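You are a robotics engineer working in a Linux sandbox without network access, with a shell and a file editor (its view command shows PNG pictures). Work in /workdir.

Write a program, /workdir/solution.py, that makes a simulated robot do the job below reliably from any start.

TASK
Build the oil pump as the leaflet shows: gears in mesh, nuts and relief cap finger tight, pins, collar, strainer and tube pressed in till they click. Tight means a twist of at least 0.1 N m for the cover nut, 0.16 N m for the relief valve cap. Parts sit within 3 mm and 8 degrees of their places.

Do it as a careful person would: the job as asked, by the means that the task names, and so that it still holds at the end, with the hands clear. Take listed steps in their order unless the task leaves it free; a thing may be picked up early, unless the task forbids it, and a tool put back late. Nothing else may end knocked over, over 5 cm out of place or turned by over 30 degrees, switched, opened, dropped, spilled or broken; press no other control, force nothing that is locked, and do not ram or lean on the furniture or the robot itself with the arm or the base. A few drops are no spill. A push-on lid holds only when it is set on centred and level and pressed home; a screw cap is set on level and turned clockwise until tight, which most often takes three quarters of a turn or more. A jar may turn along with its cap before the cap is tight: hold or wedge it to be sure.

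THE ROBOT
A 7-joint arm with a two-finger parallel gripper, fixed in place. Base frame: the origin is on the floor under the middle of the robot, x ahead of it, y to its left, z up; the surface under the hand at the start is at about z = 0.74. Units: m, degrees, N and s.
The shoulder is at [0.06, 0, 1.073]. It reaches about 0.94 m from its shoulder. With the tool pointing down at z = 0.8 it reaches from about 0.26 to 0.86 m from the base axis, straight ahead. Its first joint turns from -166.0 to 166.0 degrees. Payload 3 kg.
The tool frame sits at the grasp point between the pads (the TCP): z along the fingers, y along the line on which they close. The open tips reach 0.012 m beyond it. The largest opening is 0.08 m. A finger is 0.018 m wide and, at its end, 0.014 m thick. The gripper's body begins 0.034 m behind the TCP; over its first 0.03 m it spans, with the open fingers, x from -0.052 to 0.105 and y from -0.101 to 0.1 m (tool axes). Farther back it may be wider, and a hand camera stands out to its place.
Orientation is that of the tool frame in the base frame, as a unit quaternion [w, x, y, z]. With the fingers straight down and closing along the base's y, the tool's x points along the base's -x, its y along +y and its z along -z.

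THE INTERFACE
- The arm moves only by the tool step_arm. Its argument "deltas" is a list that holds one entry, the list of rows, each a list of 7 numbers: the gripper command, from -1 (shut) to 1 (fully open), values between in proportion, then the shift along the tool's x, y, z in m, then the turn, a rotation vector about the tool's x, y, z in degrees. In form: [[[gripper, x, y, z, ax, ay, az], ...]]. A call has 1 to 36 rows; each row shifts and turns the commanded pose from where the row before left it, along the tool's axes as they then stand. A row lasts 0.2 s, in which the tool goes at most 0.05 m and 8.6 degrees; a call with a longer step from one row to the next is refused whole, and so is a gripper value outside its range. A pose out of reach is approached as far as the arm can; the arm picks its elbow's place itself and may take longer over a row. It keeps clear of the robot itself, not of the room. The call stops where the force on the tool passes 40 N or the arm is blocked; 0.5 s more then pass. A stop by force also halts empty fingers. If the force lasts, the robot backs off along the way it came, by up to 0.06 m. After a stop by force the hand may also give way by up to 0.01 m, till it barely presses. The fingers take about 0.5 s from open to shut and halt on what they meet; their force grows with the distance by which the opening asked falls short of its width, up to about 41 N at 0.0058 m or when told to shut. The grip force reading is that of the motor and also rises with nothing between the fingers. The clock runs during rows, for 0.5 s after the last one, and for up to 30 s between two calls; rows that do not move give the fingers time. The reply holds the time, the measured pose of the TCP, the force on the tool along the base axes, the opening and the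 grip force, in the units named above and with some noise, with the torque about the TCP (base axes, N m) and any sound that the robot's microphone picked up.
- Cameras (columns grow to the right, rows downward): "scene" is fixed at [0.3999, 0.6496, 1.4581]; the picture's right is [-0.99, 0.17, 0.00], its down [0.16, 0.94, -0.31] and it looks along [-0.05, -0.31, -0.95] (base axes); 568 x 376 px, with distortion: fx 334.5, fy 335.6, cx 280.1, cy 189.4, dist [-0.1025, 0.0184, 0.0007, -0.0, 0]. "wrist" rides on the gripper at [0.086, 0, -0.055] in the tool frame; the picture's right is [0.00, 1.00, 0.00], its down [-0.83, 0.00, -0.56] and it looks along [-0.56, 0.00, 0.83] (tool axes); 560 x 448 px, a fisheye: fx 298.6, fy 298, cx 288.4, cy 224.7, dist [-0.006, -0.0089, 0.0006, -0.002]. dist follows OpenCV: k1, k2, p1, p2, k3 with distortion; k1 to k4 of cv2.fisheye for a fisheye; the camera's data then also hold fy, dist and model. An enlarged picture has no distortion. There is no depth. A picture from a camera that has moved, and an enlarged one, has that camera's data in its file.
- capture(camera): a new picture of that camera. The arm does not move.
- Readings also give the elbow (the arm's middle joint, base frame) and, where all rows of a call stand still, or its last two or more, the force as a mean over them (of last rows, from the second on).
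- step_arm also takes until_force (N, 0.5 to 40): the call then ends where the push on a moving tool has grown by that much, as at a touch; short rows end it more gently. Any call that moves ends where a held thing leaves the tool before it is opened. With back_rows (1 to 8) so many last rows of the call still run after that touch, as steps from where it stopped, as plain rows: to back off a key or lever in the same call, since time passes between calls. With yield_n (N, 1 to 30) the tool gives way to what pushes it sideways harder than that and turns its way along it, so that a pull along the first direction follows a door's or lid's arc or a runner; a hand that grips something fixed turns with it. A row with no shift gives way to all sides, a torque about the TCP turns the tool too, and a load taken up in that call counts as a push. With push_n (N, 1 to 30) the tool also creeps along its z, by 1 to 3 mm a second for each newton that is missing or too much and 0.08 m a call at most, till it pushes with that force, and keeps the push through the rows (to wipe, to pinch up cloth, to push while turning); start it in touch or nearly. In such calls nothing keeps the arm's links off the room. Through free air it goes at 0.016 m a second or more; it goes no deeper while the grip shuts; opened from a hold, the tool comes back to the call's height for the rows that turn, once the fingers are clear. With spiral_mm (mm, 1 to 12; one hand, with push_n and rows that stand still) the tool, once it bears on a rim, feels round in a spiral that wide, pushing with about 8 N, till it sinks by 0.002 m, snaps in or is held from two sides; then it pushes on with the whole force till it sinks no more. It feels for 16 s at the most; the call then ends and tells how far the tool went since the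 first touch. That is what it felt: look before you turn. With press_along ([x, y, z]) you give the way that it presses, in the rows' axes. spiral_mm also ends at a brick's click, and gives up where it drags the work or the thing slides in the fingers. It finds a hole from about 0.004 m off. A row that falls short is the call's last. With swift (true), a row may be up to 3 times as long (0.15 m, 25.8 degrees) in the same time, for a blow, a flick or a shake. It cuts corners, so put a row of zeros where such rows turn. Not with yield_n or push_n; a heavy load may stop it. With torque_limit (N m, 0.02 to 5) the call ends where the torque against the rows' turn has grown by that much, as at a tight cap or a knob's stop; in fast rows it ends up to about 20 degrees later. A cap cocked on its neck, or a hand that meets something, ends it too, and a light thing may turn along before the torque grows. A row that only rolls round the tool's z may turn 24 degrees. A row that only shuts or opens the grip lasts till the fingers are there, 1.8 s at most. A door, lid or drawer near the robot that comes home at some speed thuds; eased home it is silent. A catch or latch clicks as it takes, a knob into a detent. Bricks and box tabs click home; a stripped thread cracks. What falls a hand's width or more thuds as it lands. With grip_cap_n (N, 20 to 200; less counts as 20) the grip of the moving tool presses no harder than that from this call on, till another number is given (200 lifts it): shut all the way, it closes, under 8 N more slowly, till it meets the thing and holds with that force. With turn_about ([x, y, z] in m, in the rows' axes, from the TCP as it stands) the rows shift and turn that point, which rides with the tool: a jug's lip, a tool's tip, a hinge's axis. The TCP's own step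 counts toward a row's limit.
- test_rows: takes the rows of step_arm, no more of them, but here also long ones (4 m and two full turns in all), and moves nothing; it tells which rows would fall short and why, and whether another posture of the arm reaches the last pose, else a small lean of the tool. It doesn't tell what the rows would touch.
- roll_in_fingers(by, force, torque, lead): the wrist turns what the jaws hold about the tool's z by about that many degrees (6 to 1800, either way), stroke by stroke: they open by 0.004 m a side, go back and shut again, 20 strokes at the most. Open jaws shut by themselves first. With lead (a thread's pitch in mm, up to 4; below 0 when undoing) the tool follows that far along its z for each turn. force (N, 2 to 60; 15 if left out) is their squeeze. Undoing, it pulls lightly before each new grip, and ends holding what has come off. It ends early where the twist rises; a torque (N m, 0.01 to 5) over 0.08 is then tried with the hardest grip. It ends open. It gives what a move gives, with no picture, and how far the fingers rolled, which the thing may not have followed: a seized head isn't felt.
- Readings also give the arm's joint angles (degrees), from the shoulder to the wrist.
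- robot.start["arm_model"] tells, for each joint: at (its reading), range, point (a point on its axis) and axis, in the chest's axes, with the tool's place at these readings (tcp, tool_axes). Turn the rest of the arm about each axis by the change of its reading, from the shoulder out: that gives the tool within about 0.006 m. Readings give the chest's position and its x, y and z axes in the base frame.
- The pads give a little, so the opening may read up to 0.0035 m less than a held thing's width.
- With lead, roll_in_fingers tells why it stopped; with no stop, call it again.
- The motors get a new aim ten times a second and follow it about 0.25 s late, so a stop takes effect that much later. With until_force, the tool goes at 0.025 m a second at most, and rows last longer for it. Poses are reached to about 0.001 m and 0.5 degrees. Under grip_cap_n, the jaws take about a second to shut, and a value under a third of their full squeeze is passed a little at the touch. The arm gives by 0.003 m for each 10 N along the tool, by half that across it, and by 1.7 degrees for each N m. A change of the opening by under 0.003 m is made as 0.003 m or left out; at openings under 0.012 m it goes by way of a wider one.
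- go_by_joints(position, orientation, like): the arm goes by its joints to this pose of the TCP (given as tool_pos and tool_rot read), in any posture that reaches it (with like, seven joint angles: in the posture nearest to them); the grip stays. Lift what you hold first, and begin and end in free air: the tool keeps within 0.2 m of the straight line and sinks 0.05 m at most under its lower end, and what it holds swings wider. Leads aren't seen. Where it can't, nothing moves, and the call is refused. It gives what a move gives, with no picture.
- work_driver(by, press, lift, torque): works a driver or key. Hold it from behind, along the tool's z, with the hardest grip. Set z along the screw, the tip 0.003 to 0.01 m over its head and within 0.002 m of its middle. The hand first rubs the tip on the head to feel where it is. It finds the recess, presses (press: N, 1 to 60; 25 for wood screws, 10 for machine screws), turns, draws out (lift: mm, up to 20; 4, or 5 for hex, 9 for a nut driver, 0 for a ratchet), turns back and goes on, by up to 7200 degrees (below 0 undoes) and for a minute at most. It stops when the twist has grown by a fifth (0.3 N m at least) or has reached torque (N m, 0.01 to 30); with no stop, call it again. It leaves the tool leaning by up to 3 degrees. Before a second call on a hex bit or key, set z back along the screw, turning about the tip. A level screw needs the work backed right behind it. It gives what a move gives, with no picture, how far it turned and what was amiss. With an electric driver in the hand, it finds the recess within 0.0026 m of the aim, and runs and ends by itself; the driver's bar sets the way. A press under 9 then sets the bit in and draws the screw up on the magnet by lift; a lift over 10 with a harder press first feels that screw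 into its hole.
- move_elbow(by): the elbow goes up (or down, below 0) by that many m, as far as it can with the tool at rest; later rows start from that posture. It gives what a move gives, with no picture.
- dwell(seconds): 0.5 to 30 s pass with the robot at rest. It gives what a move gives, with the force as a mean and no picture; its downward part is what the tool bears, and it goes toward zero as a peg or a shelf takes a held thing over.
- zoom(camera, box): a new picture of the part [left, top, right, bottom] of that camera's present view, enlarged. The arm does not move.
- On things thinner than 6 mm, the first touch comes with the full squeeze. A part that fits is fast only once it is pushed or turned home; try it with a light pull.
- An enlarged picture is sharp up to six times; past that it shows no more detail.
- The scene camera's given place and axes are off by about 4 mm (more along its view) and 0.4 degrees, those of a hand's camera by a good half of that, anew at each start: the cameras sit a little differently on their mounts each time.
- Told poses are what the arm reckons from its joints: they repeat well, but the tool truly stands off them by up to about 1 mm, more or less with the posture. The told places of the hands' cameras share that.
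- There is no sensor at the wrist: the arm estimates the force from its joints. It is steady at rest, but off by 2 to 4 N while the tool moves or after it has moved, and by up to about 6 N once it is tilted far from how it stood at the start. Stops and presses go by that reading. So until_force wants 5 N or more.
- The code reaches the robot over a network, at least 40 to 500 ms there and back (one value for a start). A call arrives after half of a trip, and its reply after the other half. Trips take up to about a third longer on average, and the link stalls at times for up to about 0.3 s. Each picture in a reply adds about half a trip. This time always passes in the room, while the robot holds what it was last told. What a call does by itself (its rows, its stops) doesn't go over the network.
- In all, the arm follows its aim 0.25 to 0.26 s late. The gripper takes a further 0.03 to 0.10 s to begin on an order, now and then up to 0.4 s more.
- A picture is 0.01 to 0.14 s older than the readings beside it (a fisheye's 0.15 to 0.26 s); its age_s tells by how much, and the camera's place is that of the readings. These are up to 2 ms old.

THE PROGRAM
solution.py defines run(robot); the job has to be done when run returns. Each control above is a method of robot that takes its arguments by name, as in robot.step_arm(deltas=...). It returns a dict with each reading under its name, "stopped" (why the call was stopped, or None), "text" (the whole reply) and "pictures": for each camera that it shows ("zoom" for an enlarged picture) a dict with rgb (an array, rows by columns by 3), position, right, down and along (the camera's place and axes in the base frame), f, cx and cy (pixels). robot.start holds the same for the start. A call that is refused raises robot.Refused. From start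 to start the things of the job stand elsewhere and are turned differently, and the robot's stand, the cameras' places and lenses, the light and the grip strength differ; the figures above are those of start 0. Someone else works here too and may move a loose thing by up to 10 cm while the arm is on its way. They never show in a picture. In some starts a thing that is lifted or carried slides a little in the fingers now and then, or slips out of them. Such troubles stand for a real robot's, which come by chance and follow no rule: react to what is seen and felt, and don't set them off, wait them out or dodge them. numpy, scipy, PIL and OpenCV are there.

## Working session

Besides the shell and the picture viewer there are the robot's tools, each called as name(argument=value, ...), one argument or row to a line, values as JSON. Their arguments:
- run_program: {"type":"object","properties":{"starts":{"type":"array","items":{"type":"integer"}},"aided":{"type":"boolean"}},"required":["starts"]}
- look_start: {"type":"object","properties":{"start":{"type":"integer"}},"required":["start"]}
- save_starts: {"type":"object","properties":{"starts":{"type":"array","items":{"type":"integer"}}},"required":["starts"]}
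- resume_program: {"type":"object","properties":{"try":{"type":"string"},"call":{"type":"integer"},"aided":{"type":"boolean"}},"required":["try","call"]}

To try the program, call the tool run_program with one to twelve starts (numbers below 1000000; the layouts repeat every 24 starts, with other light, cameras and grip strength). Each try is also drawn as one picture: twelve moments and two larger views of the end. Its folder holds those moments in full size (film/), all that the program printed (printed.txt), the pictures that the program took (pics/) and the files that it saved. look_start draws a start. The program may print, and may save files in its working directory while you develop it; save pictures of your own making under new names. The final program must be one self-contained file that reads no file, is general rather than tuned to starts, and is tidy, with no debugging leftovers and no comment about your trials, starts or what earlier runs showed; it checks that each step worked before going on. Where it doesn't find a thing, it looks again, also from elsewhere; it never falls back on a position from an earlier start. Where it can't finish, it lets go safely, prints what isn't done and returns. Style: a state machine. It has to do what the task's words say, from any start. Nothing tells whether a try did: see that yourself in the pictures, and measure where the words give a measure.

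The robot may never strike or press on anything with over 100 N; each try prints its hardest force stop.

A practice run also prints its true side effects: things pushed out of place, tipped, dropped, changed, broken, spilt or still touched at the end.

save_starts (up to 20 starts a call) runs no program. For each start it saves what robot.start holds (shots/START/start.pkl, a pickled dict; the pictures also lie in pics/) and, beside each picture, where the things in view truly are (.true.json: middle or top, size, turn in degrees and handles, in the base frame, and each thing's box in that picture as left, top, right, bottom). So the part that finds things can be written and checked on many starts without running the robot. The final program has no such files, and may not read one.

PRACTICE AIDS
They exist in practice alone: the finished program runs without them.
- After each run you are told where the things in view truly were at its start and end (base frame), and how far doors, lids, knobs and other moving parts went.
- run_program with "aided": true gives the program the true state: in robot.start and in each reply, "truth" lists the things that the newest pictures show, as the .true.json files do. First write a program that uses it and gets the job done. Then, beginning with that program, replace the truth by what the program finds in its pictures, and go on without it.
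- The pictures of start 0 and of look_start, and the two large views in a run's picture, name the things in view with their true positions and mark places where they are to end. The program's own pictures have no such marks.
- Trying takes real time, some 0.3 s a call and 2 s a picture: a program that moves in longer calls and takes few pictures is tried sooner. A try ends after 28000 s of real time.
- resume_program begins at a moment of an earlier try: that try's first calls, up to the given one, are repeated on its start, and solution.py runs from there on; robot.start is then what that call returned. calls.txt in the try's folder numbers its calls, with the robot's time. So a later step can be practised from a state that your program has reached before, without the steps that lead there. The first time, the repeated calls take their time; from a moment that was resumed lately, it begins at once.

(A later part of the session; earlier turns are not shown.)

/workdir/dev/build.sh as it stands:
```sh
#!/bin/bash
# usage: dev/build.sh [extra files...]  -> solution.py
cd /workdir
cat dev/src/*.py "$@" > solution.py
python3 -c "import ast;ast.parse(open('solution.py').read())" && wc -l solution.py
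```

```bash
cd /workdir; wc -l dev/src/*.py; cat /tmp/x.py; cat /tmp/stop.py; cat dev/only_strainer.py; cat dev/joblog.py
```

```text
8260a999e1ca87e1101d20f66f194a2c  solution.py
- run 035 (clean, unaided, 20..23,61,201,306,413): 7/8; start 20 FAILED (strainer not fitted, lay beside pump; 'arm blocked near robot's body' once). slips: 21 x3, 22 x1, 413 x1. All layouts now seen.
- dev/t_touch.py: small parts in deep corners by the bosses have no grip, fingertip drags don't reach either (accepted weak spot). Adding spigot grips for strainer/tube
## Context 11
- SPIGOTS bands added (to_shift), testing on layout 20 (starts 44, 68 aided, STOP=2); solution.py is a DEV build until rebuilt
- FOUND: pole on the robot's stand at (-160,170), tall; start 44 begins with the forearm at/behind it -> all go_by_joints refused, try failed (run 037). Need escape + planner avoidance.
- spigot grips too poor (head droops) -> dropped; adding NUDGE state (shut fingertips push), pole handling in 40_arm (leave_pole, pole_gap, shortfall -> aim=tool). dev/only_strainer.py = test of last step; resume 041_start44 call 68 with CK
    75 dev/src/00_head.py
   162 dev/src/10_shape.py
   109 dev/src/20_models.py
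    52 dev/src/25_seats.py
   321 dev/src/30_view.py
   457 dev/src/35_find.py
   249 dev/src/40_arm.py
    93 dev/src/45_space.py
   396 dev/src/50_plan.py
   241 dev/src/55_scene.py
   129 dev/src/57_hand.py
   152 dev/src/58_fit.py
   257 dev/src/60_job.py
  2693 total

CK='/workdir/runs/041_start44/ck_0068_s16.pkl';VERBOSE=True
_so=Arm.set_opening
def set_opening(self,width,**k):
    if width==0: overlay('open',JOB.place.snap(apply(self.tool,[0,0,0]),120),[JOB.part])
    r=_so(self,width,**k)
    if width==0:
        h=JOB.pick.hold;log('  HOLD',h.width,h.clear,apply(inverse(h.pose),[0,0,PAD_MIDDLE]),'opening',self.opening)
        overlay('shut',JOB.place.snap(apply(self.tool,[0,0,0]),120),[JOB.part])
    return r
Arm.set_opening=set_opening
def run(robot):
    global JOB
    job,spy=resume(CK,robot);JOB=job;state=State.CHOOSE
    job.place.fitted=[Thing(s.name,shift(*s.at,s.home)) for s in SEATS[:-1]]
    while job.efforts['picks']<4 and state is not State.SET_DOWN: state=job.advance(state)
STOP=2

_survey=Job.survey
def survey(self):
    r=_survey(self)
    self.place.fitted=[Thing(s.name,shift(*s.at,s.home)) for s in SEATS[:-1]]
    return State.CHOOSE
Job.survey=survey

# ---- logging of the job
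def _wrap_state(name):
    f=getattr(Job,name)
    def g(self):
        spy=self.arm.robot;t0=time.process_time()
        if name=='choose' and not self.efforts: checkpoint(self,spy,f's{len(self.place.fitted)}')
        try: r=f(self)
        except Trouble as e: log(f'[{spy.n} t{spy.t:.0f}] {name} TROUBLE',e);raise
        except Exception: log(f'[{spy.n} t{spy.t:.0f}] {name} CRASH',traceback.format_exc());raise
        extra=f'{show(self.part)} {self.purpose.name} joints {self.pick.joints.round()}' if r is State.APPROACH else ''
        log(f'[{spy.n} t{spy.t:.0f}] step {len(self.place.fitted)} {name} -> {r.name} cpu {time.process_time()-t0:.1f}',extra)
        if name in('survey','search'):
            for t in self.place.loose: log('     ',show(t))
            log('      missing',self.place.missing(self.needed))
        return r
    setattr(Job,name,g)
for _s in State:
    if _s is not State.END: _wrap_state(_s.name.lower())
_measure=Fitter.measure
def measure(self,seat,view):
    r=_measure(self,seat,view);T=self.place.body.pose@r.pose
    log(' measure',seat.name,f'q {r.quality:.2f}',r.pose[:3,3],'home',seat.home,f'yaw {heading(r.pose[:3,0]):.1f}',true_of(self.arm.robot,seat.name,apply(T,r.shape.centre)));overlay('in',view,[Thing(seat.name,T)],self.place.hiders(view));return r
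Fitter.measure=measure
_insert=Fitter.insert
def insert(self,seat):
    r=_insert(self,seat);log(' inserted',seat.name,f'to {r:.1f}','at',(inverse(self.place.body.pose)@self.arm.tool@self.place.hold.pose)[:2,3]-seat.at);return r
Fitter.insert=insert
_fb=Workplace.follow_body
def follow_body(self):
    B=self.body.pose;r=_fb(self);v=self.last_view;h=self.hiders(v,but='body')
    log(' body',r,self.body.pose[:3,3]-B[:3,3],f'{rotation_vector(self.body.pose@inverse(B))[2]:.2f} support {edge_support(self.body.shape,self.body.pose,[v],lambda _:h):.2f}');return r
Workplace.follow_body=follow_body
_fs=Fitter.find_square
def find_square(self):
    _fs(self);p=self.fitted('drive gear');log(' square',heading(p.pose[:3,0]));overlay('square',self.place.last_view,[Thing('square',self.place.body.pose@p.pose)])
Fitter.find_square=find_square
def run(robot):
    t0=time.time()
    if 'CK' in globals():
        job,spy=resume(CK,robot);state=State.CHOOSE
    else:
        job=Job(Spy(robot));state=State.SURVEY
    while state is not State.END and len(job.place.fitted)<globals().get('STOP',99):
        state=job.advance(state)
    log('END fitted',len(job.place.fitted),'real',round(time.time()-t0),'cpu',round(time.process_time()))
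```

```bash
cd /workdir; cat dev/src/50_plan.py
```

```text
# ---------------------------------------------------------------- planning

@dataclass
class Band:
    """A stretch of a part, along its axis, that the pads can close on, and the directions in which they can."""
    bottom: float
    top: float
    width: float
    period: float = 0       # the directions come that many degrees apart; any will do if 0
    phase: float = 0
    least_lean: float = 0   # it serves only while the part leans that much or more


# The first band of each part is the one by which it is fitted.
BANDS = {
    'pin': [Band(0, 22, 11.8)],
    'spindle': [Band(0, 50, 14)],
    'idler gear': [Band(0, 25, 45.8, 36, 18)],
    'drive gear': [Band(45, 70, 14), Band(10, 35, 45.8, 36, 18)],
    'cover': [Band(12, 25.4, 27.9, 180, 90), Band(12, 25.4, 68.4, 180, least_lean=12)],
    'nut': [Band(2.5, 12, 13, 60), Band(0, 9, 18, least_lean=45)],
    'plunger': [Band(0, 22, 16)],
    'spring': [Band(0, 29.4, 13.8)],
    'cap': [Band(3, 21, 30, 60), Band(3, 21, 34, 60, 30, least_lean=45)],
    'sprocket': [Band(7, 17, 28), Band(0, 6, 53.4), Band(0, 12, 53.4, least_lean=135)],
    'collar': [Band(0, 12, 22)],
    'tube': [Band(22, 60, 19)],
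    'strainer': [Band(68, 82, 56), Band(27, 47, 20)],
}
# For parts that lie: where their end faces are, and how far above the axis the pads take them.
ENDS = {'pin': (0, 22, 0), 'spindle': (0, 50, 0), 'idler gear': (0, 25, 12), 'drive gear': (10, 35, 19),
        'nut': (0.5, 12, 0), 'plunger': (0, 22, 0), 'spring': (0.5, 29.4, 0), 'cap': (0, 24, 8), 'collar': (0, 12, 2),
        'tube': (0, 60, 0)}
TILTS = (0, 12, 19, 25, 31, -12, -24, -34, -44)
NUDGE = 40  # about how far a part is pushed at a time


@dataclass
class Stance:
    """A pose of the tool with joint angles that reach it."""
    tool: np.ndarray
    joints: np.ndarray
    cost: float
    hold: 'Hold' = None
    stroke: np.ndarray = None   # the way on from there, for a nudge


@dataclass
class Hold:
    """A part in the fingers: its pose in the tool's frame, its width there and an opening that clears it."""
    name: str
    pose: np.ndarray
    width: float
    clear: float

    @property
    def load(self):
        return apply(self.pose, SHAPES[self.name].hull[::5])


def raised(T, height):
    return shift(z=height) @ T


def lean_of(T):
    return angle_between(T[:3, 2], Z)


def frames(thing):
    """The thing's pose, and the one with its ends changed over where they are alike."""
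    flipped = thing.pose @ about(thing.shape.centre, turn(X, 180))
    return [thing.pose, flipped] if KINDS[thing.name].reversible else [thing.pose]


def upright(thing):
    return min(frames(thing), key=lean_of)


def tipping_angle(shape):
    foot = shape.corners[shape.corners[:, 2] < shape.low[2] + 0.2]
    return np.degrees(np.arctan2(np.abs(foot[:, :2]).max(0).min(), shape.weight_point[2]))


def tool_at(point, closing, tilt):
    """The tool with its pads' middle at the point, closing along that direction and tilted about it."""
    x = unit(np.cross(closing, -Z))
    return pose(np.column_stack([x, closing, np.cross(x, closing)]), point) @ turn(Y, -tilt) @ shift(z=-PAD_MIDDLE)


def pad_reach(tilt):
    """How far below their middle the tilted pads end."""
    return 9.2 * np.abs(level(tilt)).sum()


def closings(T, band):
    directions = [T[:3, :3] @ level(yaw) for yaw in np.arange(0, 360, band.period or 15) + band.phase]
    slope = max(0.27, min(abs(direction[2]) for direction in directions))
    return [direction for direction in directions if abs(direction[2]) <= slope]


def fitting_grips(thing, bite):
    """Tool poses from straight above, with bite mm of the part between the pads: (tool, width, how far it may rise)."""
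    T, band = upright(thing), BANDS[thing.name][0]
    if lean_of(T) < 6:
        for closing in closings(T, band):
            point = apply(T, [0, 0, band.top - bite + pad_reach(0)])
            yield tool_at(point, level(heading(closing)), 0), band.width, min(bite - 7, 4)


def moving_grips(thing):
    """Tool poses in which the part can be carried, however it lies: (tool, width, how far it may rise)."""
    T = upright(thing)
    lean = lean_of(T)
    bands = [band for band in BANDS[thing.name] if lean >= band.least_lean]
    if abs(lean - 90) > 45:
        for band, tilt in itertools.product(bands, TILTS):
            bite, sign = min(band.top - band.bottom, 15), np.sign(90 - lean)
            point = apply(T, [0, 0, (band.top if sign > 0 else band.bottom) + sign * (pad_reach(tilt) - bite)])
            for closing in closings(T, band):
                yield tool_at(point, closing, tilt), band.width, bite - 6 - abs(tilt) / 20
        return
    across = unit(np.cross(Z, T[:3, 2]))
    for tilt, side in itertools.product(TILTS, (1, -1)):
        give = pad_reach(tilt) - 3 - min(abs(tilt), 24) / 16
        for band in bands:
            inset = min(4, (band.top - band.bottom) / 2)
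            for height in np.linspace(band.bottom + inset, band.top - inset, int((band.top - band.bottom) // 10) + 1):
                yield tool_at(apply(T, [0, 0, height]), side * across, tilt), band.width, give
        if thing.name in ENDS and abs(lean - 90) < 22:
            bottom, top, above = ENDS[thing.name]
            for aside in (0, 5, -5):
                point = apply(T, [0, 0, (bottom + top) / 2]) + above * np.cross(T[:3, 2], across) + aside * across
                yield tool_at(point, side * T[:3, 2], tilt), top - bottom, give


def awkward_grips(thing):
    """The same grips with the tool rolled to one side, or turned so that the closing pads have to turn the part."""
    for tool, width, give in moving_grips(thing):
        middle = apply(tool, [0, 0, PAD_MIDDLE])
        for roll in (-24, -16, -8, 8, 16, 24):
            yield about(middle, turn(level(heading(tool[:3, 1]) + 90), roll)) @ tool, width, give
        if abs(lean_of(thing.pose) - 90) < 45:
            for skew in (-24, -12, 12, 24):
                yield about(middle, turn(Z, skew)) @ tool, width + abs(skew) / 5, give


def shallow_grips(thing):
    """All of these grips, even where the pads get no more than the part's top."""
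    for tool, width, give in itertools.chain(moving_grips(thing), awkward_grips(thing)):
        yield tool, width, give + 3


def stretched_grips(thing):
    """For a part at the end of the reach: the most tilted grips, turned a little, and with the pads' far corners."""
    for tool, width, give in moving_grips(thing):
        if angle_between(tool[:3, 2], -Z) > 30:
            middle, ahead = apply(tool, [0, 0, PAD_MIDDLE]), level(heading(tool[:3, 2]))
            for skew, back in itertools.product((0, -10, 10, -20, 20), (3.5, 7)):
                yield about(middle, turn(Z, skew)) @ shift(*-back * ahead) @ tool, width + abs(skew) / 5, give


def fouls(thing, tool, width, opening):
    """Whether the part itself is in the way of the hand, or of the pads as they close."""
    x, y, z = apply(inverse(tool) @ thing.pose, thing.shape.hull).T
    pads = (np.abs(x) < 9.5) & (z < 12) & (z > -7) & (np.abs(y) > width / 2 + 2)
    fingers = (np.abs(x) < 12) & (z <= -7) & (np.abs(y) > width / 2 + 8) & (np.abs(y) < opening / 2 + 30)
    palm = z < np.interp(x, (-60, -56, -28, -25, 25, 28, 66, 70), (-200, -45, -45, -32, -32, -55, -55, -40))
    return (pads | fingers | palm).any()


def righted(hold, overturned=False):
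    """The attitude nearest upright in which the hand can let the part go, and how far over the bench at the most.

    None if the part would fall back. Only a squat or overturned part is let go short of the bench. An overturned one
    that can't be stood up at once is laid on its side, head first, so that it doesn't tip on over its head.
    """
    if KINDS[hold.name].reversible and hold.pose[:3, 2] @ (X - Z) < 0:
        hold.pose = hold.pose @ about(SHAPES[hold.name].centre, turn(X, 180))
    axis, tipping = unit(np.cross(hold.pose[2, :3], -Z)), tipping_angle(SHAPES[hold.name])
    if overturned:
        side = max(tilt for tilt in KINDS[hold.name].tilts if tilt < 135)
        tries = [*itertools.product([14], np.arange(0, tipping - 2, 2)),
                 *itertools.product([6, 12], side + np.arange(4, 20, 2))]
    else:
        tries = itertools.product([0, 6] if tipping > 45 else [0], np.arange(0, 0.55 * tipping, 2))
    for gap, lean in tries:
        tool = on_floor(hold.name, turn(axis, lean)) @ inverse(hold.pose)
        sunk = max(3 - apply(tool, HAND)[:, 2].min(), 1 - apply(tool, finger_points(hold.width + 6))[:, 2].min())
        if sunk < gap:
            return turn(axis, lean), gap + 0.5
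    return None


class Planner:
    """Chooses grips, places and ways that keep the robot clear of all it knows of."""

    def __init__(self, space):
        self.space, self.kinematics = space, space.kinematics
        self.failed = []    # tool poses of picks and moves that came to nothing

    def failures(self, tool):
        """How often the tool has failed about there, with its fingers turned about that way."""
        return sum(np.hypot(*(T - tool)[:2, 3]) < 10 and abs(T[:3, 1] @ tool[:3, 1]) > 0.95 for T in self.failed)

    def stances(self, options, near, most):
        """Stances, the cheapest first, for the best of the options (cost, tool, hold, stroke) that the arm reaches."""
        found = []
        options = [(cost + 0.5 * self.failures(tool), tool, rest) for cost, tool, *rest in options
                   if self.kinematics.within_reach(tool)]
        for tried, (cost, tool, rest) in enumerate(sorted(options, key=lambda option: option[0])):
            if tried >= (most if found else 4 * most):
                break
            for q in self.kinematics.postures(tool):
                above = self.kinematics.solve(raised(tool, 125), q, 0)
                if above is not None and self.space.link_depth(q) < 0:
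                    strain = max(self.kinematics.strain(q), self.kinematics.strain(above))
                    cramp = max(0, 1 - min(map(self.kinematics.pole_gap, (q, above))) / POLE_GAP)
                    if strain < 0.9 and cramp < 0.5:
                        effort = 1.5 * (strain + cramp) + np.abs(q - near).max() / 300
                        found.append(Stance(tool, q, cost + effort, *rest))
        return sorted(found, key=lambda stance: stance.cost)

    def pick_options(self, thing, grips):
        """Those of the grips that there is room for, as (cost, tool, hold)."""
        options = []
        for tool, width, give in grips:
            if not self.kinematics.within_reach(tool):
                continue
            for gap, penalty in ((14, 0), (9, 0.3), (5, 1.0)):
                opening = min(width + gap, 80)
                rise = max(self.space.rise(tool, width, opening), 0)
                while rise <= give and fouls(thing, raised(tool, rise), width, opening):
                    rise += 1.5
                if rise <= give:
                    tool = raised(tool, rise)
                    crowded = self.space.depth(apply(tool, finger_points(opening)), WIDE) > 0
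                    askew = angle_between(tool[:3, 2], -Z) / 60 + 3 * abs(tool[2, 1])
                    askew += np.hypot(*(tool[:3, 3] - apply(thing.pose, thing.shape.weight_point))[:2]) / 100
                    hold = Hold(thing.name, inverse(tool) @ upright(thing), width, opening)
                    options.append((penalty + 0.3 * crowded + rise / 15 + askew, tool, hold))
                    break
        return options

    def places(self, hold, goals, near, spare):
        """Stances for bringing the held part to one of the goals (cost, pose), or to within spare mm above it."""
        options = []
        for cost, goal in goals:
            tool = goal @ inverse(hold.pose)
            if self.kinematics.within_reach(tool):
                rise = max(self.space.rise(tool, hold.width + 6), 0)
                if rise <= spare:
                    options.append((cost + rise / 12, raised(tool, rise), hold))
        return self.stances(options, near, 10)

    def free_spots(self, around):
        """Bare places on the mat that the arm reaches with ease, the handiest first."""
        ground = self.space.ground
        ticks = np.arange(-600, 601, 25)
        spots = np.array([[*(around[:2] + offset), ground.table] for offset in itertools.product(ticks, ticks)])
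        outward = (spots - self.kinematics.shoulder)[:, :2]
        reach, to_pole = np.linalg.norm(outward, axis=1), unit(POLE - self.kinematics.shoulder[:2])
        spots = spots[(ground.margin(spots) > 60) & (reach > 400) & (reach < 720) & (outward @ to_pole < 0.86 * reach)]
        rim = np.array([r * level(angle) for r in (5, 15) for angle in range(0, 360, 30)])
        spots = spots[(self.space.top(spots[:, None] + rim, LOOSE) == ground.table).all(1)]
        spots = spots[np.argsort(np.linalg.norm(spots - around, axis=1) + 40 * self.space.clutter(spots))]
        apart = []
        for spot in spots:
            if all(np.linalg.norm(spot - other) > 55 for other in apart) and len(apart) < 16:
                apart.append(spot)
        return apart

    def set_downs(self, hold, attitude, gap, spots, near):
        """Stances for setting the held part down within gap mm, turned any way about the vertical from the attitude."""
        attitude, hull, ground = on_floor(hold.name, attitude), SHAPES[hold.name].hull[::3], self.space.ground

        def has_room(goal):
            points = apply(goal, hull)
            return self.space.top(points, WIDE).max() == ground.table and ground.margin(points).min() > 15

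        for first in range(0, len(spots), 2):
            goals = [(0.1 * k, shift(*spot) @ turn(Z, yaw) @ attitude)
                     for k, spot in enumerate(spots[first:first + 2]) for yaw in range(0, 360, 20)]
            stances = self.places(hold, [(cost, goal) for cost, goal in goals if has_room(goal)], near, gap)
            if stances:
                return stances
        return []

    def to_fit(self, thing, seat, goals, near):
        """A pick from which the part can go straight to its seat, or None."""
        for pick in self.stances(self.pick_options(thing, fitting_grips(thing, seat.bite)), near, 12)[:6]:
            if self.places(pick.hold, goals, pick.joints, seat.spare):
                return pick
        return None

    def to_stand(self, thing, near):
        """A pick from which the part can be set down nearer upright, on a free spot; or None."""
        overturned = lean_of(upright(thing)) > 135
        options = []
        for cost, tool, hold in self.pick_options(thing, moving_grips(thing)):
            release = righted(hold, overturned)
            if release:
                attitude, gap = release
                options.append((cost + lean_of(attitude) / min(tipping_angle(thing.shape), 30) + gap / 3, tool, hold))
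        spots = self.free_spots(thing.centre) if options else []
        for pick in self.stances(options, near, 16)[:4]:
            if self.set_downs(pick.hold, *righted(pick.hold, overturned), spots, pick.joints):
                return pick
        return None

    def to_shift(self, thing, near):
        """A pick from which the part can be laid elsewhere as it lies, or None."""
        for grips in (moving_grips, awkward_grips, shallow_grips, stretched_grips):
            picks = self.stances(self.pick_options(thing, grips(thing)), near, 16)
            if picks:
                return picks[0]
        return None

    def pushes(self, thing):
        """Points of the part at which it can be pushed into more open ground: (cost, point, direction)."""
        hull = apply(thing.pose, thing.shape.hull)
        for yaw in range(0, 360, 20):
            way, sideways = level(yaw), hull @ level(yaw + 90)
            ahead = np.vstack([hull + share * NUDGE * way for share in (0.4, 0.7, 1)])
            if self.space.depth(ahead, TIGHT) > 3 or self.space.ground.margin(ahead).min() < 30:
                continue
            for aside in np.linspace(sideways.min() + 5, sideways.max() - 5, int(np.ptp(sideways) // 20) + 1):
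                point = min(hull[np.abs(sideways - aside) < 6], key=lambda point: point @ way)
                yield self.space.clutter(point + NUDGE * way) / 5, point, way

    def to_nudge(self, thing, near):
        """A stance beside a part that no grip gets at, from which the shut fingers can push it free; or None."""
        space, floor = self.space, apply(thing.pose, thing.shape.hull)[:, 2].min()
        clear, options = [], []
        for (cost, point, way), yaw, tilt in itertools.product(self.pushes(thing), range(0, 360, 30), (0, 24, -24)):
            tool = tool_at(np.r_[point[:2], floor + pad_reach(tilt) + 2], level(yaw), tilt)
            rise = max(0, *(space.rise(shift(*share * NUDGE * way) @ tool, 0) for share in (0.7, 0.35, 0, -0.3)))
            if rise < point[2] - floor - 3:
                clear.append((cost + abs(tilt) / 60 + rise / 15, raised(tool, rise), way))
        space.fill(space.things + [thing])
        for cost, tool, way in clear:
            for back in (14, 20, 26):
                start = shift(*-back * way) @ tool
                if space.rise(start, 0) <= 0:
                    options.append((cost + back / 30, start, None, (back + 0.7 * NUDGE) * way))
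                    break
        return next(iter(self.stances(options, near, 16)), None)

    def lay_down(self, hold, attitude, spots, near):
        """A stance for laying the held part where it can be stood up from, or None."""
        fallback = None
        for first in range(0, len(spots), 2):
            for stance in self.set_downs(hold, attitude, 4, spots[first:first + 2], near)[:4]:
                fallback = fallback or stance
                if self.to_stand(self.space.ground.lower(Thing(hold.name, stance.tool @ hold.pose)), stance.joints):
                    return stance
        return fallback

    def way(self, start, end, opening, load):
        """Joint angles to pass on a clear way by the joints, arched by the shoulder as far as need be; or None."""
        shoulder = np.eye(7)[1]
        routes = [[start, end]]
        for lift in (5, 10, 17, 26, 38):
            routes += [[start, (start + end) / 2 - lift * shoulder, end],
                       [start, start - lift * shoulder, end - lift * shoulder, end]]
        for route in routes:
            stops = []
            for a, b in zip(route, route[1:]):
                leg = self.leg(a, b, opening, load)
                if leg is None:
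                    break
                stops += leg
            else:
                return stops
        return None

    def leg(self, start, end, opening, load):
        """Stops that cut a move by the joints into nearly straight pieces; None if it isn't clear."""
        count = int(np.abs(end - start).max() // 24 + 1) * 6
        path = start + np.linspace(0, 1, count + 1)[:, None] * (end - start)
        tools = [self.kinematics.forward(q)[0] for q in path]
        if (any(self.space.travel_rise(tool, opening, load) > 10 for tool in tools)
                or any(self.space.link_depth(q) > 0 for q in path[::2]) or end[1] < self.kinematics.limits[1, 0] + 5):
            return None
        places = np.array([tool[:3, 3] for tool in tools])
        for pieces in (1, 2, 3, 6):
            ends = np.arange(pieces + 1) * count // pieces
            if all(straight_enough(places[a:b + 1]) for a, b in zip(ends, ends[1:])):
                return list(path[ends[1:]])
        return None


def straight_enough(places):
    chord = places[0] + np.linspace(0, 1, len(places))[:, None] * (places[-1] - places[0])
    return np.linalg.norm(places - chord, axis=1).max() < 150 and places[:, 2].min() > places[[0, -1], 2].min() - 30
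```

```bash
cd /workdir; cat dev/src/60_job.py dev/src/57_hand.py
```

```text
# ---------------------------------------------------------------- the job

State = Enum('State', 'SURVEY SEARCH CHOOSE APPROACH NUDGE GRASP SET_DOWN ALIGN INSERT PRESS SCREW CHECK RECOVER '
                      'FINISH END')
Purpose = Enum('Purpose', 'FIT STAND SHIFT NUDGE')
PATIENCE = 36   # picks, searches and setbacks that one step may take


class Job:
    """The state machine. Each state is the method of its name, and gives the state that comes next."""

    def __init__(self, robot):
        self.arm = Arm(robot)
        self.place = Workplace(self.arm)
        self.hand, self.fitter = Hand(self.place), Fitter(self.place)
        self.surveyed = False
        self.part = self.purpose = self.pick = None     # the part in work, what for it is picked up, and how
        self.last_seen = None                           # where a part went missing
        self.efforts = Counter()                        # what the present step has taken so far
        self.height = None                              # the part's height on its seat, once it is left there
        self.fast = False                               # whether it has clicked or come up tight

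    def run(self):
        state = State.SURVEY
        while state is not State.END:
            state = self.advance(state)

    def advance(self, state):
        try:
            return getattr(self, state.name.lower())()
        except Exception as trouble:
            print(f'{state.name}: {trouble}')
            if state is State.FINISH:
                return State.END
            return State.RECOVER if self.spend('setbacks') else State.FINISH

    def spend(self, effort):
        """Counts an effort; tells whether the step is still worth going on with."""
        self.efforts[effort] += 1
        return sum(self.efforts.values()) <= PATIENCE

    @property
    def remaining(self):
        return SEATS[len(self.place.fitted):]

    @property
    def seat(self):
        return self.remaining[0]

    @property
    def needed(self):
        return [seat.name for seat in self.remaining]

    def candidates(self):
        parts = [part for part in self.place.loose if part.name == self.seat.name]
        return sorted(parts, key=lambda part: np.linalg.norm(part.centre - self.place.body.centre))

    def plan(self, part, purpose, without=None):
        """A stance at the part for that purpose, or None."""
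        place, near = self.place, self.arm.joints
        place.space.fill([thing for thing in place.things(but=part) if thing is not without])
        if purpose is Purpose.FIT:
            return place.planner.to_fit(part, self.seat, self.fitter.goals(self.seat), near)
        return getattr(place.planner, 'to_' + purpose.name.lower())(part, near)

    def hemmed_in(self):
        """Loose parts beside the pump that the hand will no longer get at when their turn comes."""
        place = self.place
        for part in place.loose:
            if part.name in self.needed and np.linalg.norm(part.centre - place.body.centre) < 160:
                before = self.remaining[:self.needed.index(part.name)]
                coming = [Thing(seat.name, place.body.pose @ shift(*seat.at, seat.home)) for seat in before]
                place.space.fill(place.furniture + place.pump + coming)
                if coming and not place.planner.to_shift(part, self.arm.joints):
                    yield part

    def blockers(self):
        """Loose parts that keep the hand from the part that is due."""
        for part in self.candidates():
            others = sorted(self.place.loose, key=lambda other: np.linalg.norm(other.centre - part.centre))[1:5]
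            yield from (other for other in others if self.plan(part, Purpose.SHIFT, without=other))

    def options(self):
        """What to pick up next and what for, the best first."""
        if not self.efforts:
            yield from ((part, purpose) for part in self.hemmed_in() for purpose in (Purpose.SHIFT, Purpose.NUDGE))
        for purpose in (Purpose.FIT, Purpose.STAND, Purpose.SHIFT):
            yield from ((part, purpose) for part in self.candidates())
        yield from ((part, Purpose.SHIFT) for part in self.blockers())
        yield from ((part, Purpose.NUDGE) for part in self.candidates())

    def survey(self):
        self.place.survey()
        self.surveyed = True
        return State.SEARCH if self.place.missing(self.needed) else State.CHOOSE

    def search(self):
        place, seat = self.place, self.seat
        if not self.spend('searches'):
            return State.FINISH
        self.arm.set_opening(80)
        place.hunt(self.needed, self.last_seen)
        self.last_seen = None
        for part in self.candidates():
            *at, height = (inverse(place.body.pose) @ upright(part))[:3, 3]
            if np.hypot(*np.subtract(at, seat.at)) < 3 and lean_of(upright(part)) < 10 and height < seat.entry:
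                place.loose.remove(part)
                self.height, self.fast = height, seat.drops_in
        if self.height is not None and seat.name in place.missing(self.needed):
            return State.CHECK
        self.height = None
        return State.CHOOSE if self.candidates() else State.FINISH

    def look_again(self, part):
        """Forgets the part, so that the search finds it anew."""
        self.place.loose.remove(part)
        self.last_seen = part.centre
        return State.SEARCH

    def slid_far(self):
        """Measures the hold; tells whether the part has slid too far for that. A third time, the picture is doubted."""
        return self.hand.inspect() < 0.3 and self.efforts['slides'] < 2 and self.spend('slides')

    def choose(self):
        if not self.remaining:
            return State.FINISH
        if not self.candidates():
            return State.SEARCH
        for self.part, self.purpose in self.options():
            self.pick = self.plan(self.part, self.purpose)
            if self.pick:
                return State.APPROACH if self.spend('picks') else State.FINISH
        parts = self.candidates()
        return self.look_again(parts[self.efforts['searches'] % len(parts)])

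    def approach(self):
        for _ in range(2):
            seen = self.hand.sight(self.part, self.pick)
            if seen is None:
                self.place.ruled_out.append(self.part)
                return self.look_again(self.part)
            self.part.pose = seen.pose
            self.pick = self.plan(self.part, self.purpose)
            if self.pick is None:
                return State.CHOOSE
            if np.abs(self.pick.joints - self.arm.joints).max() < 40:
                break
        return State.NUDGE if self.purpose is Purpose.NUDGE else State.GRASP

    def nudge(self):
        self.place.planner.failed.append(self.pick.tool)
        self.hand.nudge(self.pick)
        return self.look_again(self.part)

    def grasp(self):
        if not self.hand.grasp(self.part, self.pick):
            self.place.planner.failed.append(self.pick.tool)
            return self.look_again(self.part)
        if self.slid_far():
            self.hand.put_back(self.pick)
            self.last_seen = self.part.centre
            return State.SEARCH
        return State.ALIGN if self.purpose is Purpose.FIT else State.SET_DOWN

    def set_down(self):
        self.hand.put_away(self.part.centre, self.purpose is Purpose.STAND, lean_of(upright(self.part)) > 135)
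        return State.CHOOSE

    def align(self):
        if self.fitter.hover(self.seat, 85):
            if not self.place.follow_body():
                self.hand.check_hold()
                self.place.find_body_again()
                raise Trouble('the pump body was not where it had been')
            if self.seat.name == 'sprocket':
                self.fitter.find_square()
            if self.fitter.hover(self.seat, 14) and not self.slid_far() and self.fitter.hover(self.seat, 14):
                return State.INSERT
        self.purpose = Purpose.STAND
        return State.SET_DOWN

    def insert(self):
        seat, clicks, width = self.seat, self.arm.clicks, self.place.hold.width
        height = self.fitter.insert(seat)
        self.hand.check_hold()
        self.height, self.fast = height, self.arm.clicks > clicks if seat.clicks else seat.drops_in
        if seat.thread:
            self.height, self.place.hold = seat.held_to, None
            return State.SCREW
        self.hand.let_go(width + 9)
        return State.CHECK if self.fast else State.PRESS

    def press(self):
        clicks = self.arm.clicks
        self.fitter.press(self.seat, self.height)
        self.fast = self.fast or self.arm.clicks > clicks or self.efforts['presses'] >= 2
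        return State.CHECK if self.spend('presses') else State.FINISH

    def screw(self):
        self.fast = self.fitter.screw(self.seat, self.height)
        return State.CHECK if self.spend('turns') else State.FINISH

    def check(self):
        place, seat = self.place, self.seat
        part = self.fitter.examine(seat)
        if part.quality < 0.72 and seat.hidden:
            part = Thing(seat.name, shift(*seat.at, seat.home))
        elif part.quality < 0.5:
            self.height, self.last_seen = None, apply(place.body.pose, [*seat.at, seat.home])
            return State.SEARCH
        self.height = part.pose[2, 3]
        if self.fast and self.height < seat.highest:
            place.fitted.append(Thing(seat.name, pose(part.pose[:3, :3], (*seat.at, seat.home))))
            self.height, self.efforts = None, Counter()
            return State.CHOOSE
        if not seat.drops_in:
            return State.PRESS if seat.clicks else State.SCREW
        self.part, self.purpose, self.height = Thing(seat.name, place.body.pose @ part.pose), Purpose.FIT, None
        self.pick = self.plan(self.part, self.purpose)
        if self.pick is None or not self.spend('picks'):
            return State.FINISH
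        place.loose.append(self.part)
        place.hover(self.pick, 60)
        return State.GRASP

    def recover(self):
        arm, place = self.arm, self.place
        arm.rest()
        if self.hand.lost_hold:
            seat, (*at, _) = self.seat, apply(inverse(place.body.pose), arm.tool[:3, 3])
            if self.purpose is Purpose.FIT and np.hypot(*np.subtract(at, seat.at)) < 15:
                self.height, self.fast = seat.entry, seat.drops_in
            self.last_seen, place.hold = arm.tool[:3, 3], None
            arm.move(raised(arm.tool, 40))
            return State.SEARCH
        arm.move(raised(arm.tool, 40), 10)
        if not self.surveyed:
            return State.SURVEY
        if place.hold is None:
            return State.CHOOSE if self.height is None else State.CHECK
        if self.purpose is Purpose.FIT and self.efforts['setbacks'] % 3 == 0:
            self.purpose = Purpose.STAND
        return State.ALIGN if self.purpose is Purpose.FIT else State.SET_DOWN

    def finish(self):
        print('Not done: ' + ', '.join(self.needed) if self.remaining else 'The pump is built.')
        if self.place.hold and not self.hand.lost_hold:
            self.hand.put_away(self.arm.tool[:3, 3])
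        self.arm.move(raised(self.arm.tool, 100), 15)
        self.arm.set_opening(80)
        return State.END


def run(robot):
    Job(robot).run()


# ---------------------------------------------------------------- handling parts

class Hand:
    """Takes parts, measures how it holds them, and sets them down."""

    def __init__(self, place):
        self.place, self.arm = place, place.arm

    def sight(self, thing, stance):
        """The part as a close view from above the stance shows it; None if it is not there."""
        place = self.place
        place.hover(stance, 85 + thing.shape.radius / 2)
        view = place.snap(thing.centre, 2.4 * thing.shape.radius + 60)
        evidence = Evidence(view, place.things(but=thing), place.ground)
        seen = refine(thing, [evidence], place.ground)
        support = edge_support(seen.shape, seen.pose, [view], lambda _: evidence.hiders())
        return seen if max(seen.quality, support - 0.05) > 0.55 else None

    def grasp(self, thing, stance):
        """Takes the part and lifts it a little; tells whether the fingers got it."""
        place, arm, hold = self.place, self.arm, stance.hold
        arm.asked = hold.clear
        over = raised(stance.tool, max(apply(thing.pose, thing.shape.hull)[:, 2].max() - stance.tool[2, 3], 0) + 22)
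        arm.move(raised(stance.tool, max(arm.aim[2, 3] - stance.tool[2, 3], 50)))
        if not (arm.move(over, 20) and arm.move(stance.tool, 4, until_force=8)):
            arm.move(raised(arm.aim, 40))
            return False
        arm.set_opening(0)
        if not hold.width - 6 < arm.opening < hold.width + 3:
            self.let_go(hold.clear)
            return False
        place.loose.remove(thing)
        place.hold = Hold(hold.name, inverse(arm.tool) @ stance.tool @ hold.pose, hold.width, hold.clear)
        place.hold.pose[1, 3] = hold.pose[1, 3]
        arm.move(raised(arm.aim, 30), 15)
        return True

    def nudge(self, stance):
        """Pushes a part along the bench with the shut fingers."""
        arm = self.arm
        arm.asked = 0.0
        arm.move(raised(stance.tool, max(arm.aim[2, 3] - stance.tool[2, 3], 50)), rest=5)
        if arm.move(stance.tool, 4, until_force=8):
            arm.move(shift(*stance.stroke) @ stance.tool, 3, until_force=8)
            arm.move(shift(*-5 * unit(stance.stroke)) @ arm.aim)
        arm.move(raised(arm.aim, 100), 15)

    def put_back(self, stance):
        """Lowers the part just taken till it bears on something, and lets go of it."""
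        self.arm.move(stance.tool, 2, until_force=5)
        self.let_go(stance.hold.clear)

    def let_go(self, opening):
        """Opens the fingers and draws them back."""
        arm = self.arm
        arm.set_opening(opening)
        self.place.hold = None
        arm.move(arm.aim @ shift(z=-45), 12)

    @property
    def lost_hold(self):
        return self.place.hold is not None and self.arm.opening < self.place.hold.width - 7

    def check_hold(self):
        if self.lost_hold:
            raise Trouble(f'the {self.place.hold.name} slipped out of the fingers')

    def inspect(self):
        """Measures how the part sits in the fingers; gives how well the picture bears that out, 0 to 1."""
        hold, shape = self.place.hold, SHAPES[self.place.hold.name]
        view = self.place.snap(apply(self.arm.tool @ hold.pose, shape.centre), 2.2 * shape.radius + 25)
        self.check_hold()
        hiders = [(thing.shape, thing.pose) for thing in hand_things(view.tool, view.opening)]
        before, axes, pivot = view.tool @ hold.pose, view.tool[:3, :3], apply(view.tool, [0, 0, PAD_MIDDLE])
        ragged, found = KINDS[hold.name].ragged, []
        freedom = (0.1, 1, 2, 0.1, 0.1, 1) if ragged else (2, 1, 2, 2, 8, 3)
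        for play, swivel, handicap in ((2, 6, 0), (8, 24, 0.08)):
            ranges = (0, 0, play, 0, 0, 0) if ragged else (play, 0, play, 0, swivel, 0)
            poses = nearby(before, pivot, ranges, (0.7, 1, 0.7, 1, 2, 1), axes)
            T = poses[search(shape, poses, [view], 0.3, lambda _: hiders).argmax()]
            T = fit(shape, T, [view], (1.2, 0.8, 0.5, 0.4), freedom, axes, lambda _: hiders)
            found.append((edge_support(shape, T, [view], lambda _: hiders) - handicap, T))
        support, T = max(found, key=lambda pair: pair[0])
        if hold.name == 'sprocket':
            T = right_way_round(Thing(hold.name, T), [view], lambda _: hiders).pose

        # One picture tells distance poorly, so a small change along the line of sight is mostly left out.
        was, now = apply(before, shape.centre), apply(T, shape.centre)
        ray = unit(now - view.eye)
        doubt = 1 / (1 + (np.linalg.norm(now - was) / 1.6) ** 4)
        hold.pose = inverse(view.tool) @ shift(*-doubt * np.dot(now - was, ray) * ray) @ T
        return support

    def put_away(self, around, stand=False, overturned=False):
        """Sets the held part on a free spot near a point: as upright as may be, or else as it is held."""
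        place, planner, hold = self.place, self.place.planner, self.place.hold

        def best_stance(spots):
            release = stand and righted(hold, overturned)
            stances = planner.set_downs(hold, *release, spots, self.arm.joints) if release else []
            return stances[0] if stances else planner.lay_down(hold, self.arm.tool @ hold.pose, spots, self.arm.joints)

        place.space.fill(place.things())
        spots = planner.free_spots(np.r_[around[:2], place.ground.table])
        stance = best_stance(spots)
        if stance:
            place.hover(stance, 25)
            before = hold.pose
            self.inspect()
            if np.abs(apply(before, SHAPES[hold.name].hull) - apply(hold.pose, SHAPES[hold.name].hull)).max() > 1:
                chosen = (stance.tool @ before)[:3, 3]
                stance = best_stance(sorted(spots, key=lambda spot: np.linalg.norm(spot - chosen)))
        if not stance:
            raise Trouble(f'there is no room to set the {hold.name} down')
        self.set_down(stance)

    def set_down(self, stance):
        """Lowers the held part onto the bench and leaves it there."""
        place, arm, hold = self.place, self.arm, self.place.hold
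        place.hover(stance, 15)
        self.check_hold()
        beyond = np.clip(-place.space.rise(stance.tool, hold.width, hold.width + 12), 0, 1.3)
        if arm.move(raised(stance.tool, 4), 8, until_force=8):
            arm.move(raised(stance.tool, -beyond), 1, until_force=5)
        thing = Thing(hold.name, arm.tool @ hold.pose)
        self.let_go(hold.width + 12)
        place.loose.append(place.ground.settle(thing) if lean_of(upright(thing)) < 45 else place.ground.lower(thing))
```

```bash
cd /workdir; dev/build.sh dev/harness.py dev/joblog.py /tmp/x.py
```

```text
2838 solution.py
```

resume_program(
  try="041_start44",
  call=68,
  aided=true,
)

```text
start 44: the program ran to its end; ended at 137 s after 29 calls; force stops 0; side effects: op strainer is still touched; picture: runs/043_start44/film.png
truly, at the start (base frame, m): oil pump body middle [0.172, 0.495, 0.774], turned -81.0 degrees; idler gear middle [-0.229, 0.625, 0.752], turned -161.0 degrees; drive gear middle [-0.103, 0.344, 0.785], turned 62.0 degrees; pump cover middle [0.391, 0.358, 0.753], turned -29.0 degrees; relief plunger middle [0.002, 0.731, 0.751], turned 11.0 degrees; relief spring middle [0.251, 0.629, 0.755], turned 75.0 degrees; drive sprocket middle [0.405, 0.492, 0.756], turned -136.0 degrees; idler spindle middle [-0.234, 0.42, 0.747], turned -30.0 degrees; dowel pin middle [0.032, 0.412, 0.746], turned -82.0 degrees; dowel pin middle [0.205, 0.317, 0.746], turned -1.0 degrees; cover nut middle [0.068, 0.714, 0.746], turned -45.0 degrees; cover nut middle [0.373, 0.733, 0.746], turned -103.0 degrees; cover nut middle [0.416, 0.701, 0.746], turned 109.0 degrees; cover nut middle [0.262, 0.358, 0.746], turned -2.0 degrees; relief valve cap middle [0.156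, 0.35, 0.752], turned -148.0 degrees; retaining collar middle [0.55, 0.352, 0.746], turned -31.0 degrees
truly, at the end (base frame, m): oil pump body middle [0.172, 0.495, 0.774], turned -81.0 degrees; idler gear middle [-0.229, 0.625, 0.752], turned -161.0 degrees; drive gear middle [-0.103, 0.344, 0.785], turned 62.0 degrees; pump cover middle [0.391, 0.358, 0.753], turned -29.0 degrees; relief plunger middle [0.002, 0.731, 0.751], turned 11.0 degrees; relief spring middle [0.251, 0.629, 0.755], turned 75.0 degrees; idler spindle middle [-0.234, 0.42, 0.747], turned -30.0 degrees; dowel pin middle [0.032, 0.412, 0.746], turned -82.0 degrees; dowel pin middle [0.205, 0.317, 0.746], turned -1.0 degrees; cover nut middle [0.068, 0.714, 0.746], turned -45.0 degrees; cover nut middle [0.373, 0.733, 0.746], turned -103.0 degrees; cover nut middle [0.416, 0.701, 0.746], turned 109.0 degrees; cover nut middle [0.262, 0.358, 0.746], turned -2.0 degrees; relief valve cap middle [0.156, 0.35, 0.752], turned -148.0 degrees; retaining collar middle [0.55, 0.352, 0.746], turned -31.0 degrees; pickup strainer middle [0.254, 0.576, 0.789], turned 96.0 degrees
```

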